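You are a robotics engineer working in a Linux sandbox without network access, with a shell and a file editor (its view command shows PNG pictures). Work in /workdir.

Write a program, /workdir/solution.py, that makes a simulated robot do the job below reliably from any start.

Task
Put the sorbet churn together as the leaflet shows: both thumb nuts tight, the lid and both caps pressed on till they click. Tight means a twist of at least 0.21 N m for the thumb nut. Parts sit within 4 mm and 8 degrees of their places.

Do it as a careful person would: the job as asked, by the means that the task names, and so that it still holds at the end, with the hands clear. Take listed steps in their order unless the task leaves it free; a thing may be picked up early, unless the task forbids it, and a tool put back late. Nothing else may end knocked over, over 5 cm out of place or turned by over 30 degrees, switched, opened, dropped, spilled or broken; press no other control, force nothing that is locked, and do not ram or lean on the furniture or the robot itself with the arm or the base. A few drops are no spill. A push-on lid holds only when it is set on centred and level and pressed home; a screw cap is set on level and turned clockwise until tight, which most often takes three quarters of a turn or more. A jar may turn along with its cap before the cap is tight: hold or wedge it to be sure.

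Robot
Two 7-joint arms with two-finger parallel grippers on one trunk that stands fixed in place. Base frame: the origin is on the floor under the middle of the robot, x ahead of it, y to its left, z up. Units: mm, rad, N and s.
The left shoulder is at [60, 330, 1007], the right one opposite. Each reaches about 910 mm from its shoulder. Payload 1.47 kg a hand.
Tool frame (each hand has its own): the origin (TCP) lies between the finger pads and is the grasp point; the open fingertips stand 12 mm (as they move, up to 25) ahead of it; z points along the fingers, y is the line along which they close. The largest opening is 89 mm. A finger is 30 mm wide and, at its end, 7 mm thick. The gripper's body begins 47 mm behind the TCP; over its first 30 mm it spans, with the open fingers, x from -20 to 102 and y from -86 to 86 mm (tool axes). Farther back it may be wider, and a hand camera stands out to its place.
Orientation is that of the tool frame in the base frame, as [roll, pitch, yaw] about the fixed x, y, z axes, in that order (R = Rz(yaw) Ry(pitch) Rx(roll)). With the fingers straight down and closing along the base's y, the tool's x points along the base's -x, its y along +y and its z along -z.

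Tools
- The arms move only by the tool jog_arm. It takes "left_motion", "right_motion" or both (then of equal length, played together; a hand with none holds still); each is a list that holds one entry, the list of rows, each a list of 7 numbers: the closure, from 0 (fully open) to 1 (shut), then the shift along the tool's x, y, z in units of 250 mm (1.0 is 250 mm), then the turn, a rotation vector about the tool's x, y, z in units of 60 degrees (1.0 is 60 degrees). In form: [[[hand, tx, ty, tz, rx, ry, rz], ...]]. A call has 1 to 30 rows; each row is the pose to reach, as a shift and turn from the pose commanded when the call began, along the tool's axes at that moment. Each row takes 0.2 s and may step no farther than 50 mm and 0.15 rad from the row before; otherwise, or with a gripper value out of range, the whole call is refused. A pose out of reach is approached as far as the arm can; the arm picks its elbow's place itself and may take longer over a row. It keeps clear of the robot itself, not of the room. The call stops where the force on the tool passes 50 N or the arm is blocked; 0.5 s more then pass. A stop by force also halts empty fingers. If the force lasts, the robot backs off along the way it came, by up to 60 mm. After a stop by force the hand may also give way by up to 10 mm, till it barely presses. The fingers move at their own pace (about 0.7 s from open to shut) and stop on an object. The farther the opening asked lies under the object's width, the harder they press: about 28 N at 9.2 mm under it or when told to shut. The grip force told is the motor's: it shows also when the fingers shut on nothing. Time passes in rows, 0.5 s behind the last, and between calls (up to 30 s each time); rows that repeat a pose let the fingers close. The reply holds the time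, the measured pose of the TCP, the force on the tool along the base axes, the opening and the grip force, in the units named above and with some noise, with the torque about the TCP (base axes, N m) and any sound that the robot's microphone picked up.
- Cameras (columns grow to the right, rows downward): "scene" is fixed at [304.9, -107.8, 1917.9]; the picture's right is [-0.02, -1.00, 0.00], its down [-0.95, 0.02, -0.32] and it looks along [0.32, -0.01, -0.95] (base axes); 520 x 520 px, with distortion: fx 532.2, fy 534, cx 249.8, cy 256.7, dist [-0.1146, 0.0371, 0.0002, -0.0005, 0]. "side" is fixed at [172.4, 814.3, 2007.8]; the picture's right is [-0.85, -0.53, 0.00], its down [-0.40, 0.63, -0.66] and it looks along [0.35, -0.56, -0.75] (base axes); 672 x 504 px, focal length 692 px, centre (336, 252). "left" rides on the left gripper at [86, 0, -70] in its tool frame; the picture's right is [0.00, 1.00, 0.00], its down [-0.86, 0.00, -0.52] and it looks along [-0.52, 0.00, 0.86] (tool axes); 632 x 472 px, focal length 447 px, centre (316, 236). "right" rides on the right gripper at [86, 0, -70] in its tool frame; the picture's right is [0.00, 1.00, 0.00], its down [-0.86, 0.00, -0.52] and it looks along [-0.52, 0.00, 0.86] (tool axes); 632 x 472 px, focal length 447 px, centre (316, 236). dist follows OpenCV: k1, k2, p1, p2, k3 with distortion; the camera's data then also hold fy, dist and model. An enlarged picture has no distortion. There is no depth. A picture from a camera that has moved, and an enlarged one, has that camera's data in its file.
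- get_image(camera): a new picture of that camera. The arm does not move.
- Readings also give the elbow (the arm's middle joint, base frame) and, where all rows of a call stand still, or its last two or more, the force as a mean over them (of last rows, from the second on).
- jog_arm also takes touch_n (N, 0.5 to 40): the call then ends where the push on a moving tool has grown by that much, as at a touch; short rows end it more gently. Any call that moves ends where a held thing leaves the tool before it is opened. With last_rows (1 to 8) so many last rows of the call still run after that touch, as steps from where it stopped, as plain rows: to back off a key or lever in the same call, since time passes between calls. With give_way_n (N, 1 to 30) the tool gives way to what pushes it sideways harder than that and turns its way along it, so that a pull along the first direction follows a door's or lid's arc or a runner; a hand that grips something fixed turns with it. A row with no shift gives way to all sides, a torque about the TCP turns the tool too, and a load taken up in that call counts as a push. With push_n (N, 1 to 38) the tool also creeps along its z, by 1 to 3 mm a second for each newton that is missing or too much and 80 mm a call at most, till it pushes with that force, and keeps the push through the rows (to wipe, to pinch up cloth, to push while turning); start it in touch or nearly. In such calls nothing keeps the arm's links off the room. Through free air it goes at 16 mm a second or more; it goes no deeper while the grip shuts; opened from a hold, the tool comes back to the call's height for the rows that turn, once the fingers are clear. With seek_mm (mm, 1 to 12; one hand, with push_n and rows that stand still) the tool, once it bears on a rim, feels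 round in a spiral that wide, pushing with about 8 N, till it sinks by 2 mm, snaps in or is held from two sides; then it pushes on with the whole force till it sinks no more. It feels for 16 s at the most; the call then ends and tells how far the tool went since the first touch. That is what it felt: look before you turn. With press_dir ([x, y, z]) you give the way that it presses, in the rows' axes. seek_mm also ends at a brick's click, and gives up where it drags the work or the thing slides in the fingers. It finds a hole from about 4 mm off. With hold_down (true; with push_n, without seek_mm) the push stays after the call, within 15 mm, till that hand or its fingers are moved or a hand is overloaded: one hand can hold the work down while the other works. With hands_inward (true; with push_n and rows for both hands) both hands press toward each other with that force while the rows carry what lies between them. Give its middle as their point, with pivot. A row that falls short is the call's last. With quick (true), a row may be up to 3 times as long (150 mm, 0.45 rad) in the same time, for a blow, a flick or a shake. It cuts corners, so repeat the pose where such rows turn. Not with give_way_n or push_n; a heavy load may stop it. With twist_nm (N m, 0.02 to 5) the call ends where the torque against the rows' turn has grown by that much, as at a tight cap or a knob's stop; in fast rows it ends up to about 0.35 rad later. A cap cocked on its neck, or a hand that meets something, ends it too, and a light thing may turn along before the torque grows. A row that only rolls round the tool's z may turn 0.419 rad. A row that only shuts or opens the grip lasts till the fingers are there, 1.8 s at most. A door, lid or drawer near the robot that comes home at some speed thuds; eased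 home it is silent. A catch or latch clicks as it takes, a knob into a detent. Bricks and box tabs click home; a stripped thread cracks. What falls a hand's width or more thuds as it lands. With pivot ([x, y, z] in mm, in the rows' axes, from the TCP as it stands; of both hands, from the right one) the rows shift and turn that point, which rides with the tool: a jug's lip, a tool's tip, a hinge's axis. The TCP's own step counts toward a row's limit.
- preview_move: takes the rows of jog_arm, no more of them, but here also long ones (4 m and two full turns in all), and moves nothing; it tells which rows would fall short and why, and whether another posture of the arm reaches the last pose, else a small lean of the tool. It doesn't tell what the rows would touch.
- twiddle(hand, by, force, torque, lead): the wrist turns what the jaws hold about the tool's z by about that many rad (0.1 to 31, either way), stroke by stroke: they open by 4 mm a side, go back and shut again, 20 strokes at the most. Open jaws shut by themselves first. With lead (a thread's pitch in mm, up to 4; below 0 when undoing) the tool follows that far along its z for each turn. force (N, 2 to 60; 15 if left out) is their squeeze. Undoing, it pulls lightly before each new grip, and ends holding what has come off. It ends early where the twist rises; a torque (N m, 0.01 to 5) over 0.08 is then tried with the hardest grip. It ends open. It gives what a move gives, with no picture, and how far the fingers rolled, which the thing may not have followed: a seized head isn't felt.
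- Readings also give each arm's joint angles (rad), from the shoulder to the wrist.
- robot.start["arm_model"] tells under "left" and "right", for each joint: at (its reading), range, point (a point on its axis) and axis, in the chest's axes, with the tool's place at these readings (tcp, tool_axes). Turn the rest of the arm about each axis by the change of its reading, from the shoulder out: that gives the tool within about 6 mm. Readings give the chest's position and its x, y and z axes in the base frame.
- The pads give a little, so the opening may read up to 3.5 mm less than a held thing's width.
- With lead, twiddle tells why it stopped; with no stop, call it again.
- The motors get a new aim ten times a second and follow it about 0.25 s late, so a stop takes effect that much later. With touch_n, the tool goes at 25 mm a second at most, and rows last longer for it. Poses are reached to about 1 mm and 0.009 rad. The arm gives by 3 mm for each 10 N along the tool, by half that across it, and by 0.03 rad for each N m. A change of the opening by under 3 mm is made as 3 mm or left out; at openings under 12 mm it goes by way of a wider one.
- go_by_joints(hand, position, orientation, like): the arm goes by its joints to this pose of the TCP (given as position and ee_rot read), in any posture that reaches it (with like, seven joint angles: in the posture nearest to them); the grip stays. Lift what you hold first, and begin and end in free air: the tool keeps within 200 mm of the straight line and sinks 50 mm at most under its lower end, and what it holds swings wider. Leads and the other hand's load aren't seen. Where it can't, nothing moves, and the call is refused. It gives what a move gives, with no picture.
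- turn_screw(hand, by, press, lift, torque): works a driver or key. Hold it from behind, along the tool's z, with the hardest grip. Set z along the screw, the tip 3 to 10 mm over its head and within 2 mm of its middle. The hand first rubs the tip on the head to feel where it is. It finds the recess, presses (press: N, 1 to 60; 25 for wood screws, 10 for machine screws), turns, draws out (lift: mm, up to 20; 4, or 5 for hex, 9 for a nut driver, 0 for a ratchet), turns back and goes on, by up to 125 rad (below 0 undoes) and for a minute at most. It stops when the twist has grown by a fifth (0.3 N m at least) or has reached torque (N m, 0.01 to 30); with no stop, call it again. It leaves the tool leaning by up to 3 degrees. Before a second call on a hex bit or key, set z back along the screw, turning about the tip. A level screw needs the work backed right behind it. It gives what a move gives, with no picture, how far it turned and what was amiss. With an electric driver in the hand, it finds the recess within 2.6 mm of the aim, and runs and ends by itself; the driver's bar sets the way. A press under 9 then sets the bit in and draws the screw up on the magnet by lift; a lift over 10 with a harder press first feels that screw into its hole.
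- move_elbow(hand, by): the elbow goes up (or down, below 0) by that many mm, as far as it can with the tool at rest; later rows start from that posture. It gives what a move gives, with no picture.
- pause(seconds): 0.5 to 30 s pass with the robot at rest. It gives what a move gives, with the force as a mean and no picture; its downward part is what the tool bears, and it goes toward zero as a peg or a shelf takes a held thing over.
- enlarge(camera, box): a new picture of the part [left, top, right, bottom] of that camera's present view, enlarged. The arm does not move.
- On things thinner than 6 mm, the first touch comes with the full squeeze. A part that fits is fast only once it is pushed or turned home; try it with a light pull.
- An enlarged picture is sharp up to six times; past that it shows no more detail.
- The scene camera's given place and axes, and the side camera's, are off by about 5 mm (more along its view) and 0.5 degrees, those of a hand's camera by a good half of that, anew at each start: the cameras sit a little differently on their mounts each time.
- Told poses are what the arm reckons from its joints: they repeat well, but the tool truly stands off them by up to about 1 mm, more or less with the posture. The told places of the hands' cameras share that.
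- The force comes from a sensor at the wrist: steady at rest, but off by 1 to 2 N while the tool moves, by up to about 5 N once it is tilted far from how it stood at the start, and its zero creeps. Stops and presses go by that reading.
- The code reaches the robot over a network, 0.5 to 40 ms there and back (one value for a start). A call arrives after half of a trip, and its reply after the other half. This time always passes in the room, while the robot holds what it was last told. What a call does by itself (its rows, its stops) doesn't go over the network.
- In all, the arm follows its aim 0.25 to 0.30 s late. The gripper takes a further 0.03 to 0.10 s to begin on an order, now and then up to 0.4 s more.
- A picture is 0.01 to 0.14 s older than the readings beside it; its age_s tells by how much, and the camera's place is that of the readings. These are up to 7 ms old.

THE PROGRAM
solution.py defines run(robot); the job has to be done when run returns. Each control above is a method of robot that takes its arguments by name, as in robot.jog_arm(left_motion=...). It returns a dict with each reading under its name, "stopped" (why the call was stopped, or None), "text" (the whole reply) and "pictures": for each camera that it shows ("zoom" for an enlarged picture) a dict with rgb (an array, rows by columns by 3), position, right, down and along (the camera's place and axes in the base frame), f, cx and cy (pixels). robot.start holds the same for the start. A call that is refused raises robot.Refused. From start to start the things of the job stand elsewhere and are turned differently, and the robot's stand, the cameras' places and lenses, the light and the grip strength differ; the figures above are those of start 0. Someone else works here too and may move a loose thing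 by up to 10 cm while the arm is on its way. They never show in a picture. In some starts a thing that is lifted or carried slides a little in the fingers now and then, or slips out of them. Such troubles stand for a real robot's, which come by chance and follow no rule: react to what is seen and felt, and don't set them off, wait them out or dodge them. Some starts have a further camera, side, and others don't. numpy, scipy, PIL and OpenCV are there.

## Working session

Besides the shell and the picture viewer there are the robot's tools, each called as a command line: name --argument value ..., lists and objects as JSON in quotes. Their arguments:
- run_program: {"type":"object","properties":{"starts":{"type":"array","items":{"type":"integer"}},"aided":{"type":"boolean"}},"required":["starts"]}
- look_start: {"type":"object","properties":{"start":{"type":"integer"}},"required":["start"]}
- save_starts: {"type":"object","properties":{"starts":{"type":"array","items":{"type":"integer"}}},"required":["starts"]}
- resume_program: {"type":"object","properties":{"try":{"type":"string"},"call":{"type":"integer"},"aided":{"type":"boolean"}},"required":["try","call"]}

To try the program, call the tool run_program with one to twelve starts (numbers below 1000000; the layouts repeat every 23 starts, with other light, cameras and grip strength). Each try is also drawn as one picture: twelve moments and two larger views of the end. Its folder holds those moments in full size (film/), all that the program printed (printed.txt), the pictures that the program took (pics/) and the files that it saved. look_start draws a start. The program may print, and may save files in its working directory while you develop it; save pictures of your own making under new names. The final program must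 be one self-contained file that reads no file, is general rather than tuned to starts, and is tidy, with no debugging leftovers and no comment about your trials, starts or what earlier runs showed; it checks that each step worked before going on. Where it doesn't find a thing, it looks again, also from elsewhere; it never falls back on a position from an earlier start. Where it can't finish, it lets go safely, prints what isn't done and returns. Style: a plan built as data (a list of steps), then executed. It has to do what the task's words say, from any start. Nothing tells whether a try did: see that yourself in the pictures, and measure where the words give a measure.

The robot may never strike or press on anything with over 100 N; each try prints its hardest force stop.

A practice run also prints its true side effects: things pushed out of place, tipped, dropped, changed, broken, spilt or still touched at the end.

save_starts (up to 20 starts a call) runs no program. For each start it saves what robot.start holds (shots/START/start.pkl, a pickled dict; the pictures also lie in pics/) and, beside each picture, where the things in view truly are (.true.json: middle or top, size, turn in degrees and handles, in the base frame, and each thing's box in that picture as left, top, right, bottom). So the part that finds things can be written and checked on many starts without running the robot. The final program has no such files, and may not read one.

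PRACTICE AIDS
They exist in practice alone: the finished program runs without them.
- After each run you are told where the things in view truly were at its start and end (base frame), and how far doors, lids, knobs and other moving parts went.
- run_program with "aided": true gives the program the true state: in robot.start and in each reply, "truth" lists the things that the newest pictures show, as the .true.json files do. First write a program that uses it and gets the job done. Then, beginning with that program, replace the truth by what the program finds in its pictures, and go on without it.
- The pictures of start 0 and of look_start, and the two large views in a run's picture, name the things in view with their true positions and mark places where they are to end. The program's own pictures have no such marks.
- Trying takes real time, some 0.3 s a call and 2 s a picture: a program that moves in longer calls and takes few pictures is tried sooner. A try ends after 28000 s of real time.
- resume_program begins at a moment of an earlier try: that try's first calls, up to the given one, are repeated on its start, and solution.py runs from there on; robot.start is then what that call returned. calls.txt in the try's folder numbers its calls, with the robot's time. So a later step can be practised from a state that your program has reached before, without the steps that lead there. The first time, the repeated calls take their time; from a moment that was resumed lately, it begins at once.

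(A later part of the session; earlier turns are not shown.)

run_program --starts '[224,225,226,227,228,229,230,231,232,233]' --aided false

```text
start 224: the program ran to its end; ended at 1499 s after 732 calls; force stops 0; side effects: none; picture: runs/033_start224/film.png
truly, at the start (base frame, mm): churn tub middle [730.0, -9.0, 818.0], turned -87.0 degrees; steel canister middle [725.0, -386.0, 794.0], turned -95.0 degrees; freezer pack middle [623.0, -217.0, 790.0], turned -5.0 degrees; freezer pack middle [619.0, -266.0, 790.0], turned -5.0 degrees; freezer pack middle [615.0, -316.0, 790.0], turned -5.0 degrees; freezer pack middle [611.0, -366.0, 790.0], turned -5.0 degrees; churn paddle middle [735.0, -261.0, 821.0], turned -95.0 degrees; cross bar middle [770.0, 260.0, 750.0], turned -90.0 degrees; crank middle [642.0, 239.0, 772.0], turned 84.0 degrees; wooden grip middle [706.0, 284.0, 762.0], turned -164.0 degrees; canister lid middle [624.0, 373.0, 755.0], turned 123.0 degrees; thumb nut middle [856.0, 322.0, 747.0], turned 141.0 degrees; thumb nut middle [710.0, 210.0, 751.0], turned -90.0 degrees; red hub cap middle [710.0, 152.0, 751.0], turned -90.0 degrees; green grip cap middle [648.0, 165.0, 751.0], turned -90.0 degrees
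truly, at the end (base frame, mm): churn tub middle [661.0, -24.0, 818.0], turned -93.0 degrees; steel canister middle [661.0, -25.0, 804.0], turned -58.0 degrees; freezer pack middle [623.0, 16.0, 800.0], turned -140.0 degrees; freezer pack middle [701.0, 13.0, 800.0], turned -50.0 degrees; freezer pack middle [620.0, -61.0, 800.0], turned -50.0 degrees; freezer pack middle [697.0, -66.0, 800.0], turned 41.0 degrees; churn paddle middle [661.0, -25.0, 835.0], turned -93.0 degrees; cross bar middle [661.0, -24.0, 878.0], turned -93.0 degrees; crank middle [663.0, 0.0, 913.0], turned 87.0 degrees; wooden grip middle [665.0, 27.0, 912.0], turned 125.0 degrees; canister lid middle [661.0, -25.0, 859.0], turned 34.0 degrees; thumb nut middle [656.0, -112.0, 891.0], turned 72.0 degrees; thumb nut middle [665.0, 64.0, 891.0], turned -104.0 degrees; red hub cap middle [661.0, -25.0, 910.0], turned -54.0 degrees; green grip cap middle [665.0, 28.0, 939.0], turned -92.0 degrees
The churn is put together.

start 225: the program ran to its end; ended at 1511 s after 743 calls; force stops 0; side effects: none; picture: runs/033_start225/film.png
truly, at the start (base frame, mm): churn tub middle [697.0, 32.0, 818.0], turned 170.0 degrees; steel canister middle [783.0, -326.0, 794.0], turned -74.0 degrees; freezer pack middle [629.0, -203.0, 790.0], turned 16.0 degrees; freezer pack middle [643.0, -251.0, 790.0], turned 16.0 degrees; freezer pack middle [656.0, -299.0, 790.0], turned 16.0 degrees; freezer pack middle [670.0, -348.0, 790.0], turned 16.0 degrees; churn paddle middle [750.0, -206.0, 821.0], turned -74.0 degrees; cross bar middle [770.0, 310.0, 750.0], turned -90.0 degrees; crank middle [609.0, 306.0, 772.0], turned 174.0 degrees; wooden grip middle [659.0, 254.0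, 762.0], turned -130.0 degrees; canister lid middle [616.0, 410.0, 755.0], turned 34.0 degrees; thumb nut middle [849.0, 277.0, 747.0], turned -71.0 degrees; thumb nut middle [710.0, 260.0, 751.0], turned -90.0 degrees; red hub cap middle [710.0, 202.0, 751.0], turned -90.0 degrees; green grip cap middle [648.0, 215.0, 751.0], turned -90.0 degrees; baking tray middle [719.0, -282.0, 753.0], turned -74.0 degrees
truly, at the end (base frame, mm): churn tub middle [642.0, 11.0, 818.0], turned 104.0 degrees; steel canister middle [642.0, 10.0, 804.0], turned -42.0 degrees; freezer pack middle [669.0, 59.0, 800.0], turned 149.0 degrees; freezer pack middle [689.0, -17.0, 800.0], turned 56.0 degrees; freezer pack middle [613.0, -35.0, 800.0], turned 148.0 degrees; freezer pack middle [595.0, 40.0, 800.0], turned 57.0 degrees; churn paddle middle [642.0, 10.0, 835.0], turned -76.0 degrees; cross bar middle [642.0, 11.0, 878.0], turned -76.0 degrees; crank middle [636.0, 35.0, 913.0], turned 104.0 degrees; wooden grip middle [629.0, 61.0, 912.0], turned 154.0 degrees; canister lid middle [642.0, 10.0, 859.0], turned -67.0 degrees; thumb nut middle [663.0, -74.0, 891.0], turned -108.0 degrees; thumb nut middle [620.0, 96.0, 891.0], turned -152.0 degrees; red hub cap middle [642.0, 10.0, 910.0], turned 162.0 degrees; green grip cap middle [629.0, 62.0, 939.0], turned 179.0 degrees
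The churn is put together.

start 226: the program ran to its end; ended at 1605 s after 767 calls; force stops 0; side effects: none; picture: runs/033_start226/film.png
truly, at the start (base frame, mm): churn tub middle [665.0, -33.0, 818.0], turned -14.0 degrees; steel canister middle [749.0, -360.0, 794.0], turned -89.0 degrees; freezer pack middle [630.0, -203.0, 790.0], turned 1.0 degrees; freezer pack middle [631.0, -253.0, 790.0], turned 1.0 degrees; freezer pack middle [633.0, -303.0, 790.0], turned 1.0 degrees; freezer pack middle [634.0, -353.0, 790.0], turned 1.0 degrees; churn paddle middle [746.0, -235.0, 821.0], turned -89.0 degrees; cross bar middle [784.0, 262.0, 750.0], turned -91.0 degrees; crank middle [609.0, 219.0, 772.0], turned -89.0 degrees; wooden grip middle [609.0, 370.0, 762.0], turned 110.0 degrees; canister lid middle [696.0, 364.0, 755.0], turned -91.0 degrees; thumb nut middle [658.0, 259.0, 751.0], turned -41.0 degrees; thumb nut middle [732.0, 272.0, 751.0], turned -155.0 degrees; red hub cap middle [721.0, 156.0, 751.0], turned -91.0 degrees; green grip cap middle [659.0, 170.0, 751.0], turned -91.0 degrees
truly, at the end (base frame, mm): churn tub middle [644.0, -12.0, 818.0], turned -79.0 degrees; steel canister middle [645.0, -12.0, 804.0], turned -32.0 degrees; freezer pack middle [598.0, 19.0, 800.0], turned -125.0 degrees; freezer pack middle [675.0, 33.0, 800.0], turned -36.0 degrees; freezer pack middle [689.0, -43.0, 800.0], turned -126.0 degrees; freezer pack middle [613.0, -58.0, 800.0], turned 144.0 degrees; churn paddle middle [644.0, -12.0, 835.0], turned -77.0 degrees; cross bar middle [644.0, -12.0, 878.0], turned -79.0 degrees; crank middle [650.0, -37.0, 913.0], turned -77.0 degrees; wooden grip middle [656.0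, -63.0, 912.0], turned 137.0 degrees; canister lid middle [645.0, -12.0, 859.0], turned -171.0 degrees; thumb nut middle [660.0, -98.0, 891.0], turned -147.0 degrees; thumb nut middle [628.0, 75.0, 891.0], turned 175.0 degrees; red hub cap middle [644.0, -12.0, 910.0], turned -34.0 degrees; green grip cap middle [656.0, -65.0, 939.0], turned -49.0 degrees
The churn is put together.

start 227: the program ran to its end; ended at 1673 s after 786 calls; force stops 0; side effects: none; picture: runs/033_start227/film.png
truly, at the start (base frame, mm): churn tub middle [638.0, -108.0, 818.0], turned -164.0 degrees; steel canister middle [736.0, -492.0, 794.0], turned -84.0 degrees; freezer pack middle [604.0, -345.0, 790.0], turned 6.0 degrees; freezer pack middle [610.0, -395.0, 790.0], turned 6.0 degrees; freezer pack middle [615.0, -445.0, 790.0], turned 6.0 degrees; freezer pack middle [620.0, -495.0, 790.0], turned 6.0 degrees; churn paddle middle [723.0, -368.0, 821.0], turned -84.0 degrees; cross bar middle [770.0, 160.0, 750.0], turned -90.0 degrees; crank middle [845.0, 123.0, 768.0], turned 63.0 degrees; wooden grip middle [840.0, 192.0, 758.0], turned -119.0 degrees; canister lid middle [668.0, 274.0, 755.0], turned 146.0 degrees; thumb nut middle [657.0, 158.0, 751.0], turned 177.0 degrees; thumb nut middle [586.0, 108.0, 751.0], turned 178.0 degrees; red hub cap middle [710.0, 52.0, 751.0], turned -90.0 degrees; green grip cap middle [648.0, 65.0, 751.0], turned -90.0 degrees
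truly, at the end (base frame, mm): churn tub middle [593.0, -123.0, 818.0], turned -88.0 degrees; steel canister middle [593.0, -124.0, 804.0], turned -10.0 degrees; freezer pack middle [633.0, -161.0, 800.0], turned 45.0 degrees; freezer pack middle [554.0, -163.0, 800.0], turned 135.0 degrees; freezer pack middle [631.0, -83.0, 800.0], turned 135.0 degrees; freezer pack middle [552.0, -86.0, 800.0], turned -136.0 degrees; churn paddle middle [593.0, -123.0, 835.0], turned -92.0 degrees; cross bar middle [593.0, -123.0, 878.0], turned -88.0 degrees; crank middle [594.0, -98.0, 913.0], turned 87.0 degrees; wooden grip middle [596.0, -71.0, 912.0], turned -112.0 degrees; canister lid middle [593.0, -124.0, 859.0], turned 103.0 degrees; thumb nut middle [590.0, -35.0, 891.0], turned 154.0 degrees; thumb nut middle [595.0, -211.0, 891.0], turned 168.0 degrees; red hub cap middle [593.0, -123.0, 910.0], turned -45.0 degrees; green grip cap middle [596.0, -70.0, 939.0], turned -91.0 degrees
canister into the tub: the canister slipped out of the jaws
The churn is put together.

start 228: the program ran to its end; ended at 1642 s after 797 calls; force stops 0; side effects: none; picture: runs/033_start228/film.png
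truly, at the start (base frame, mm): churn tub middle [705.0, -113.0, 818.0], turned 179.0 degrees; steel canister middle [747.0, -468.0, 794.0], turned -93.0 degrees; freezer pack middle [642.0, -301.0, 790.0], turned -3.0 degrees; freezer pack middle [639.0, -351.0, 790.0], turned -3.0 degrees; freezer pack middle [636.0, -401.0, 790.0], turned -3.0 degrees; freezer pack middle [633.0, -451.0, 790.0], turned -3.0 degrees; churn paddle middle [754.0, -343.0, 821.0], turned -93.0 degrees; cross bar middle [776.0, 173.0, 750.0], turned -88.0 degrees; crank middle [603.0, 152.0, 772.0], turned -88.0 degrees; wooden grip middle [857.0, 201.0, 758.0], turned -21.0 degrees; canister lid middle [683.0, 270.0, 755.0], turned -88.0 degrees; thumb nut middle [687.0, 124.0, 751.0], turned 137.0 degrees; thumb nut middle [607.0, 274.0, 751.0], turned -161.0 degrees; red hub cap middle [720.0, 63.0, 751.0], turned -88.0 degrees; green grip cap middle [658.0, 74.0, 751.0], turned -88.0 degrees
truly, at the end (base frame, mm): churn tub middle [648.0, -100.0, 818.0], turned 118.0 degrees; steel canister middle [649.0, -100.0, 804.0], turned -96.0 degrees; freezer pack middle [665.0, -48.0, 800.0], turned -19.0 degrees; freezer pack middle [700.0, -115.0, 800.0], turned -108.0 degrees; freezer pack middle [633.0, -153.0, 800.0], turned 161.0 degrees; freezer pack middle [595.0, -84.0, 800.0], turned 71.0 degrees; churn paddle middle [648.0, -100.0, 835.0], turned -62.0 degrees; cross bar middle [648.0, -99.0, 878.0], turned -62.0 degrees; crank middle [660.0, -122.0, 913.0], turned -62.0 degrees; wooden grip middle [674.0, -146.0, 912.0], turned -39.0 degrees; canister lid middle [649.0, -100.0, 859.0], turned -166.0 degrees; thumb nut middle [607.0, -22.0, 891.0], turned 66.0 degrees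; thumb nut middle [690.0, -177.0, 891.0], turned -110.0 degrees; red hub cap middle [648.0, -100.0, 910.0], turned -46.0 degrees; green grip cap middle [673.0, -147.0, 939.0], turned -105.0 degrees
draw the tub within reach: the fingers met something beside the tub
The churn is put together.

start 229: the program ran to its end; ended at 1543 s after 730 calls; force stops 0; side effects: none; picture: runs/033_start229/film.png
truly, at the start (base frame, mm): churn tub middle [721.0, -72.0, 818.0], turned 111.0 degrees; steel canister middle [706.0, -437.0, 794.0], turned -97.0 degrees; freezer pack middle [611.0, -264.0, 790.0], turned -7.0 degrees; freezer pack middle [605.0, -314.0, 790.0], turned -7.0 degrees; freezer pack middle [599.0, -364.0, 790.0], turned -7.0 degrees; freezer pack middle [593.0, -413.0, 790.0], turned -7.0 degrees; churn paddle middle [721.0, -313.0, 821.0], turned -97.0 degrees; cross bar middle [770.0, 210.0, 750.0], turned -90.0 degrees; crank middle [645.0, 188.0, 772.0], turned 66.0 degrees; wooden grip middle [582.0, 270.0, 762.0], turned 66.0 degrees; canister lid middle [680.0, 310.0, 755.0], turned -90.0 degrees; thumb nut middle [839.0, 246.0, 747.0], turned 177.0 degrees; thumb nut middle [840.0, 333.0, 747.0], turned 12.0 degrees; red hub cap middle [710.0, 102.0, 751.0], turned -90.0 degrees; green grip cap middle [648.0, 115.0, 751.0], turned -90.0 degrees
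truly, at the end (base frame, mm): churn tub middle [653.0, -64.0, 818.0], turned 113.0 degrees; steel canister middle [654.0, -64.0, 804.0], turned -14.0 degrees; freezer pack middle [602.0, -43.0, 800.0], turned -112.0 degrees; freezer pack middle [674.0, -13.0, 800.0], turned -23.0 degrees; freezer pack middle [632.0, -115.0, 800.0], turned 156.0 degrees; freezer pack middle [704.0, -86.0, 800.0], turned 66.0 degrees; churn paddle middle [655.0, -64.0, 835.0], turned -67.0 degrees; cross bar middle [654.0, -64.0, 878.0], turned -67.0 degrees; crank middle [665.0, -87.0, 913.0], turned -66.0 degrees; wooden grip middle [676.0, -113.0, 912.0], turned -46.0 degrees; canister lid middle [654.0, -64.0, 859.0], turned -83.0 degrees; thumb nut middle [687.0, -145.0, 891.0], turned 142.0 degrees; thumb nut middle [619.0, 17.0, 891.0], turned -53.0 degrees; red hub cap middle [655.0, -64.0, 910.0], turned -37.0 degrees; green grip cap middle [676.0, -113.0, 939.0], turned -82.0 degrees; baking tray middle [663.0, -371.0, 753.0], turned -97.0 degrees
The churn is put together.

start 230: the program ran to its end; ended at 1604 s after 768 calls; force stops 0; side effects: none; picture: runs/033_start230/film.png
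truly, at the start (base frame, mm): churn tub middle [627.0, -128.0, 818.0], turned -148.0 degrees; steel canister middle [749.0, -482.0, 794.0], turned -94.0 degrees; freezer pack middle [645.0, -314.0, 790.0], turned -4.0 degrees; freezer pack middle [642.0, -364.0, 790.0], turned -4.0 degrees; freezer pack middle [639.0, -414.0, 790.0], turned -4.0 degrees; freezer pack middle [635.0, -464.0, 790.0], turned -4.0 degrees; churn paddle middle [758.0, -357.0, 821.0], turned -94.0 degrees; cross bar middle [770.0, 160.0, 750.0], turned -90.0 degrees; crank middle [598.0, 121.0, 772.0], turned -115.0 degrees; wooden grip middle [678.0, 125.0, 762.0], turned 126.0 degrees; canister lid middle [657.0, 259.0, 755.0], turned 63.0 degrees; thumb nut middle [710.0, 170.0, 751.0], turned -90.0 degrees; thumb nut middle [852.0, 209.0, 747.0], turned -135.0 degrees; red hub cap middle [710.0, 52.0, 751.0], turned -90.0 degrees; green grip cap middle [648.0, 65.0, 751.0], turned -90.0 degrees; baking tray middle [688.0, 170.0, 746.0], turned -90.0 degrees
truly, at the end (base frame, mm): churn tub middle [609.0, -117.0, 818.0], turned -91.0 degrees; steel canister middle [610.0, -117.0, 804.0], turned -19.0 degrees; freezer pack middle [571.0, -156.0, 800.0], turned -48.0 degrees; freezer pack middle [648.0, -77.0, 800.0], turned -47.0 degrees; freezer pack middle [648.0, -156.0, 800.0], turned 43.0 degrees; freezer pack middle [570.0, -78.0, 800.0], turned -137.0 degrees; churn paddle middle [611.0, -117.0, 835.0], turned -90.0 degrees; cross bar middle [610.0, -117.0, 878.0], turned -91.0 degrees; crank middle [611.0, -142.0, 913.0], turned -89.0 degrees; wooden grip middle [611.0, -169.0, 912.0], turned 127.0 degrees; canister lid middle [610.0, -117.0, 859.0], turned -22.0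 degrees; thumb nut middle [611.0, -29.0, 891.0], turned -160.0 degrees; thumb nut middle [608.0, -205.0, 891.0], turned 175.0 degrees; red hub cap middle [611.0, -117.0, 910.0], turned -31.0 degrees; green grip cap middle [611.0, -171.0, 939.0], turned -90.0 degrees
The churn is put together.

start 231: the program ran to its end; ended at 1558 s after 760 calls; force stops 0; side effects: none; picture: runs/033_start231/film.png
truly, at the start (base frame, mm): churn tub middle [758.0, 32.0, 818.0], turned 82.0 degrees; steel canister middle [724.0, -325.0, 794.0], turned -88.0 degrees; freezer pack middle [604.0, -169.0, 790.0], turned 2.0 degrees; freezer pack middle [606.0, -219.0, 790.0], turned 2.0 degrees; freezer pack middle [607.0, -269.0, 790.0], turned 2.0 degrees; freezer pack middle [609.0, -319.0, 790.0], turned 2.0 degrees; churn paddle middle [720.0, -200.0, 821.0], turned -88.0 degrees; cross bar middle [770.0, 310.0, 750.0], turned -90.0 degrees; crank middle [596.0, 296.0, 772.0], turned -90.0 degrees; wooden grip middle [643.0, 252.0, 762.0], turned -110.0 degrees; canister lid middle [660.0, 393.0, 755.0], turned 88.0 degrees; thumb nut middle [824.0, 253.0, 747.0], turned -38.0 degrees; thumb nut middle [699.0, 284.0, 751.0], turned -47.0 degrees; red hub cap middle [710.0, 202.0, 751.0], turned -90.0 degrees; green grip cap middle [648.0, 215.0, 751.0], turned -90.0 degrees; baking tray middle [672.0, -267.0, 753.0], turned -88.0 degrees
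truly, at the end (base frame, mm): churn tub middle [638.0, 10.0, 818.0], turned 86.0 degrees; steel canister middle [638.0, 9.0, 804.0], turned -47.0 degrees; freezer pack middle [603.0, 52.0, 800.0], turned -139.0 degrees; freezer pack middle [680.0, 47.0, 800.0], turned 130.0 degrees; freezer pack middle [596.0, -25.0, 800.0], turned -51.0 degrees; freezer pack middle [674.0, -31.0, 800.0], turned 39.0 degrees; churn paddle middle [638.0, 10.0, 835.0], turned -94.0 degrees; cross bar middle [639.0, 10.0, 878.0], turned -94.0 degrees; crank middle [637.0, -15.0, 913.0], turned -94.0 degrees; wooden grip middle [635.0, -42.0, 912.0], turned -84.0 degrees; canister lid middle [638.0, 9.0, 859.0], turned 99.0 degrees; thumb nut middle [632.0, -77.0, 891.0], turned -98.0 degrees; thumb nut middle [644.0, 98.0, 891.0], turned -91.0 degrees; red hub cap middle [638.0, 10.0, 910.0], turned 161.0 degrees; green grip cap middle [635.0, -44.0, 939.0], turned -169.0 degrees
The churn is put together.

start 232: the program ran to its end; ended at 1599 s after 754 calls; force stops 0; side effects: none; picture: runs/033_start232/film.png
truly, at the start (base frame, mm): churn tub middle [648.0, -65.0, 818.0], turned -179.0 degrees; steel canister middle [730.0, -415.0, 794.0], turned -89.0 degrees; freezer pack middle [613.0, -257.0, 790.0], turned 1.0 degrees; freezer pack middle [613.0, -307.0, 790.0], turned 1.0 degrees; freezer pack middle [614.0, -357.0, 790.0], turned 1.0 degrees; freezer pack middle [615.0, -406.0, 790.0], turned 1.0 degrees; churn paddle middle [728.0, -290.0, 821.0], turned -89.0 degrees; cross bar middle [770.0, 210.0, 750.0], turned -90.0 degrees; crank middle [600.0, 250.0, 772.0], turned -94.0 degrees; wooden grip middle [671.0, 238.0, 762.0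], turned 102.0 degrees; canister lid middle [680.0, 310.0, 755.0], turned -90.0 degrees; thumb nut middle [585.0, 343.0, 751.0], turned -147.0 degrees; thumb nut middle [854.0, 263.0, 747.0], turned -23.0 degrees; red hub cap middle [710.0, 102.0, 751.0], turned -90.0 degrees; green grip cap middle [648.0, 115.0, 751.0], turned -90.0 degrees; baking tray middle [679.0, -356.0, 753.0], turned -89.0 degrees
truly, at the end (base frame, mm): churn tub middle [645.0, -71.0, 818.0], turned 113.0 degrees; steel canister middle [646.0, -71.0, 804.0], turned -22.0 degrees; freezer pack middle [665.0, -19.0, 800.0], turned -22.0 degrees; freezer pack middle [696.0, -91.0, 800.0], turned -113.0 degrees; freezer pack middle [624.0, -122.0, 800.0], turned 155.0 degrees; freezer pack middle [594.0, -51.0, 800.0], turned 67.0 degrees; churn paddle middle [646.0, -71.0, 835.0], turned -67.0 degrees; cross bar middle [645.0, -70.0, 878.0], turned -67.0 degrees; crank middle [655.0, -94.0, 913.0], turned -67.0 degrees; wooden grip middle [666.0, -120.0, 912.0], turned 141.0 degrees; canister lid middle [646.0, -71.0, 859.0], turned -83.0 degrees; thumb nut middle [679.0, -152.0, 891.0], turned 78.0 degrees; thumb nut middle [610.0, 10.0, 891.0], turned -131.0 degrees; red hub cap middle [646.0, -71.0, 910.0], turned -38.0 degrees; green grip cap middle [666.0, -121.0, 939.0], turned -96.0 degrees
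The churn is put together.

start 233: the program ran to its end; ended at 1604 s after 758 calls; force stops 0; side effects: none; picture: runs/033_start233/film.png
truly, at the start (base frame, mm): churn tub middle [669.0, 61.0, 818.0], turned -178.0 degrees; steel canister middle [720.0, -347.0, 794.0], turned -84.0 degrees; freezer pack middle [590.0, -200.0, 790.0], turned 6.0 degrees; freezer pack middle [595.0, -249.0, 790.0], turned 6.0 degrees; freezer pack middle [600.0, -299.0, 790.0], turned 6.0 degrees; freezer pack middle [605.0, -349.0, 790.0], turned 6.0 degrees; churn paddle middle [708.0, -223.0, 821.0], turned -84.0 degrees; cross bar middle [770.0, 310.0, 750.0], turned -90.0 degrees; crank middle [593.0, 426.0, 772.0], turned 99.0 degrees; wooden grip middle [677.0, 266.0, 762.0], turned 28.0 degrees; canister lid middle [680.0, 410.0, 755.0], turned -90.0 degrees; thumb nut middle [852.0, 292.0, 747.0], turned 82.0 degrees; thumb nut middle [611.0, 279.0, 751.0], turned 70.0 degrees; red hub cap middle [710.0, 202.0, 751.0], turned -90.0 degrees; green grip cap middle [648.0, 215.0, 751.0], turned -90.0 degrees; baking tray middle [665.0, -293.0, 753.0], turned -84.0 degrees
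truly, at the end (base frame, mm): churn tub middle [638.0, 13.0, 818.0], turned 102.0 degrees; steel canister middle [638.0, 13.0, 804.0], turned -27.0 degrees; freezer pack middle [668.0, 60.0, 800.0], turned 145.0 degrees; freezer pack middle [607.0, -33.0, 800.0], turned -33.0 degrees; freezer pack middle [685.0, -17.0, 800.0], turned 56.0 degrees; freezer pack middle [592.0, 42.0, 800.0], turned 55.0 degrees; churn paddle middle [637.0, 14.0, 835.0], turned -77.0 degrees; cross bar middle [638.0, 14.0, 878.0], turned -78.0 degrees; crank middle [643.0, -11.0, 913.0], turned -77.0 degrees; wooden grip middle [650.0, -38.0, 912.0], turned -53.0 degrees; canister lid middle [638.0, 13.0, 859.0], turned -123.0 degrees; thumb nut middle [656.0, -73.0, 891.0], turned 70.0 degrees; thumb nut middle [620.0, 100.0, 891.0], turned 7.0 degrees; red hub cap middle [637.0, 14.0, 910.0], turned 162.0 degrees; green grip cap middle [650.0, -39.0, 939.0], turned -167.0 degrees
The churn is put together.
```

```bash
cd /workdir; md5sum solution.py runs/033_start224/solution.py; cd runs; python3 - <<'E'
from PIL import Image, ImageDraw
import glob,os
out=Image.new("RGB",(5*400,2*400))
for i,s in enumerate(range(224,234)):
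    f=sorted(glob.glob(f"033_start{s}/film/11_*.png"))[0]
    im=Image.open(f).convert("RGB");W,H=im.size
    c=im.crop(((W-H)//2,0,(W+H)//2,H)).resize((400,400));ImageDraw.Draw(c).text((3,3),str(s),fill=(255,255,0))
    out.paste(c,((i%5)*400,(i//5)*400))
out.save("/tmp/ends.png")
names=[n for n in sorted(glob.glob("033_start227/pics/*.png"), key=lambda s:int(os.path.basename(s).split("_")[0])) if 135<=int(os.path.basename(n).split("_")[0])<=270]
print([os.path.basename(n) for n in names])
w,h=316,236;cols=6
out=Image.new("RGB",(cols*w,((len(names)+cols-1)//cols)*h))
for i,n in enumerate(names):
    im=Image.open(n).convert("RGB").resize((w,h));ImageDraw.Draw(im).text((3,3),os.path.basename(n),fill=(255,255,0))
    out.paste(im,((i%cols)*w,(i//cols)*h))
out.save("/tmp/p227.png")
E
```

```text
8e7f58d97d3ebfe52a2c11938d5ac7db  solution.py
8e7f58d97d3ebfe52a2c11938d5ac7db  runs/033_start224/solution.py
['146_left.png', '151_left.png', '157_right.png', '162_right.png', '168_right.png', '172_right.png', '180_right.png', '186_right.png', '197_right.png', '203_right.png', '208_right.png', '215_right.png', '223_right.png', '232_right.png', '240_right.png', '244_right.png', '251_right.png', '258_right.png', '268_right.png']
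```

View /tmp/ends.png

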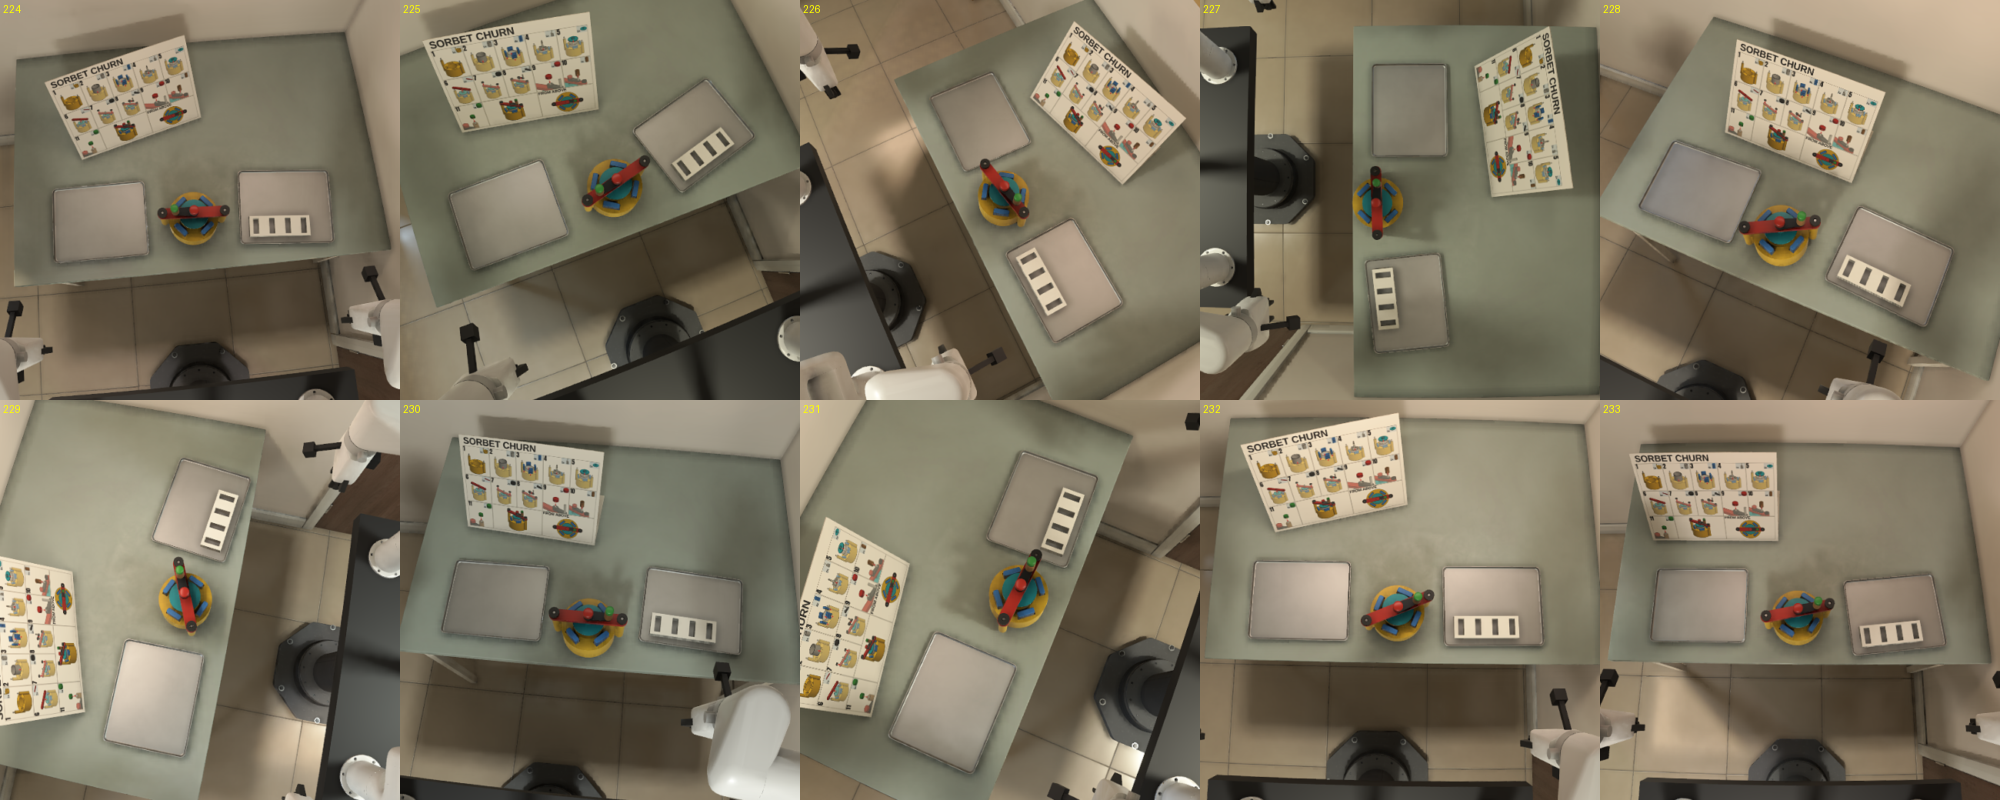

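View /tmp/p227.png

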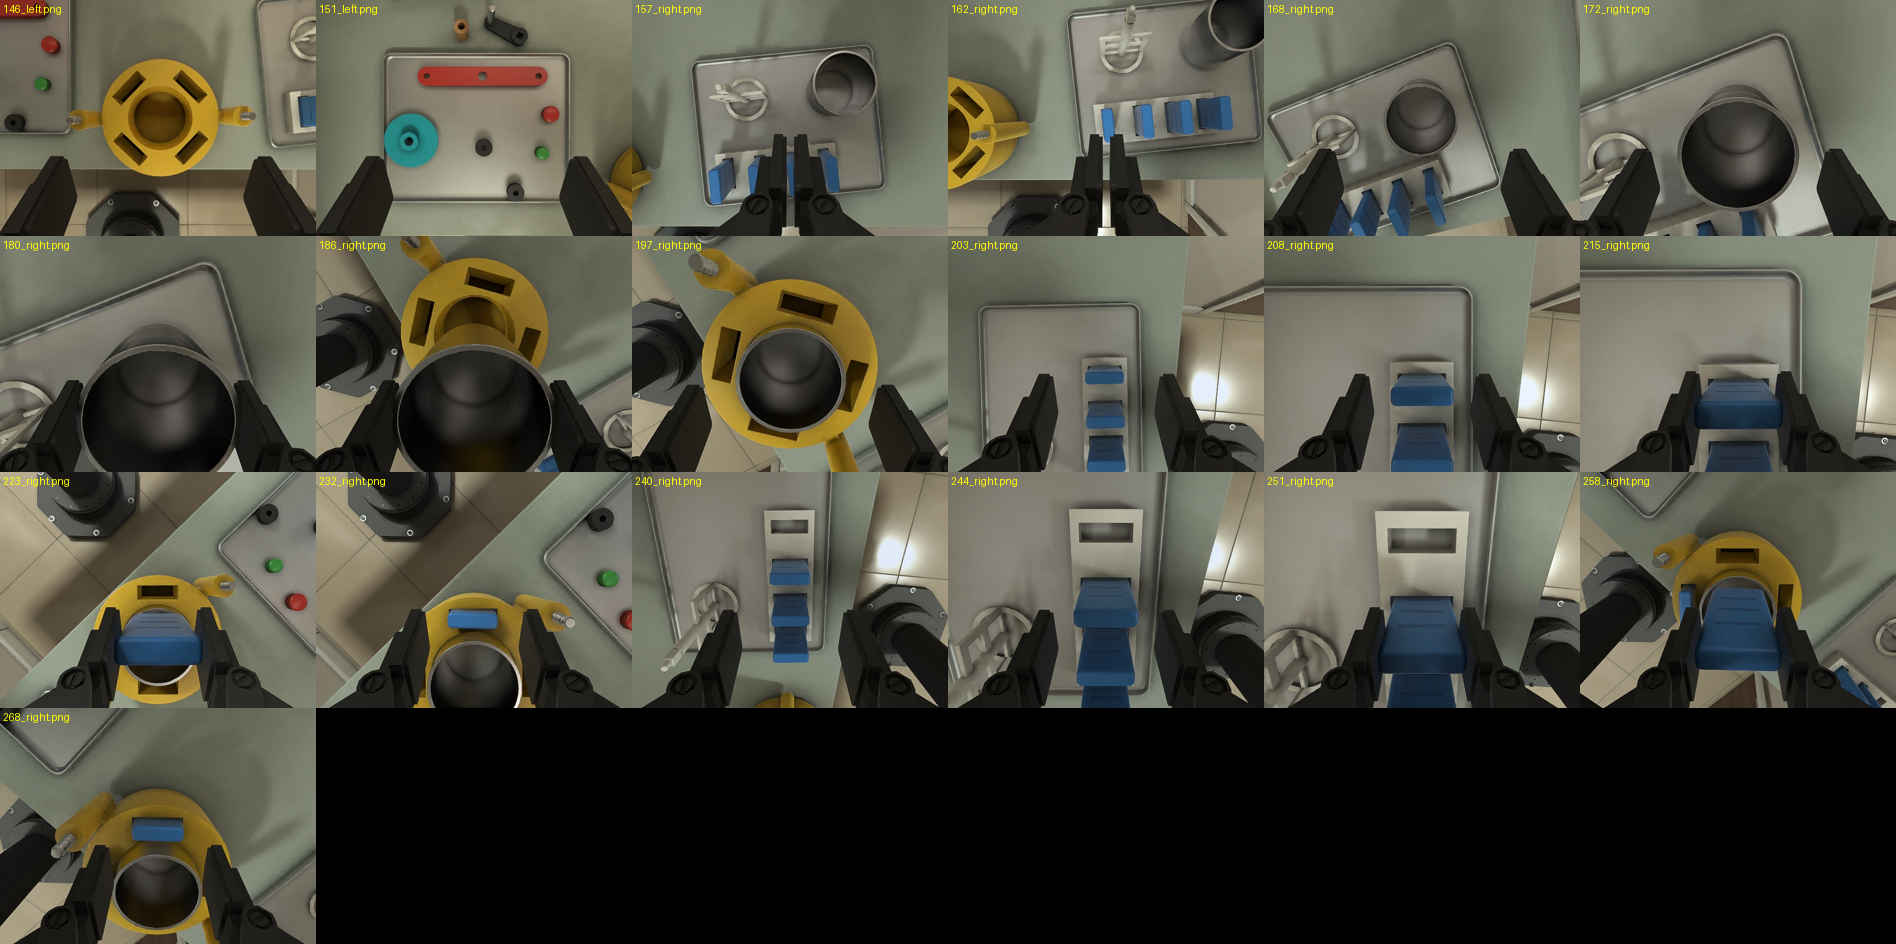

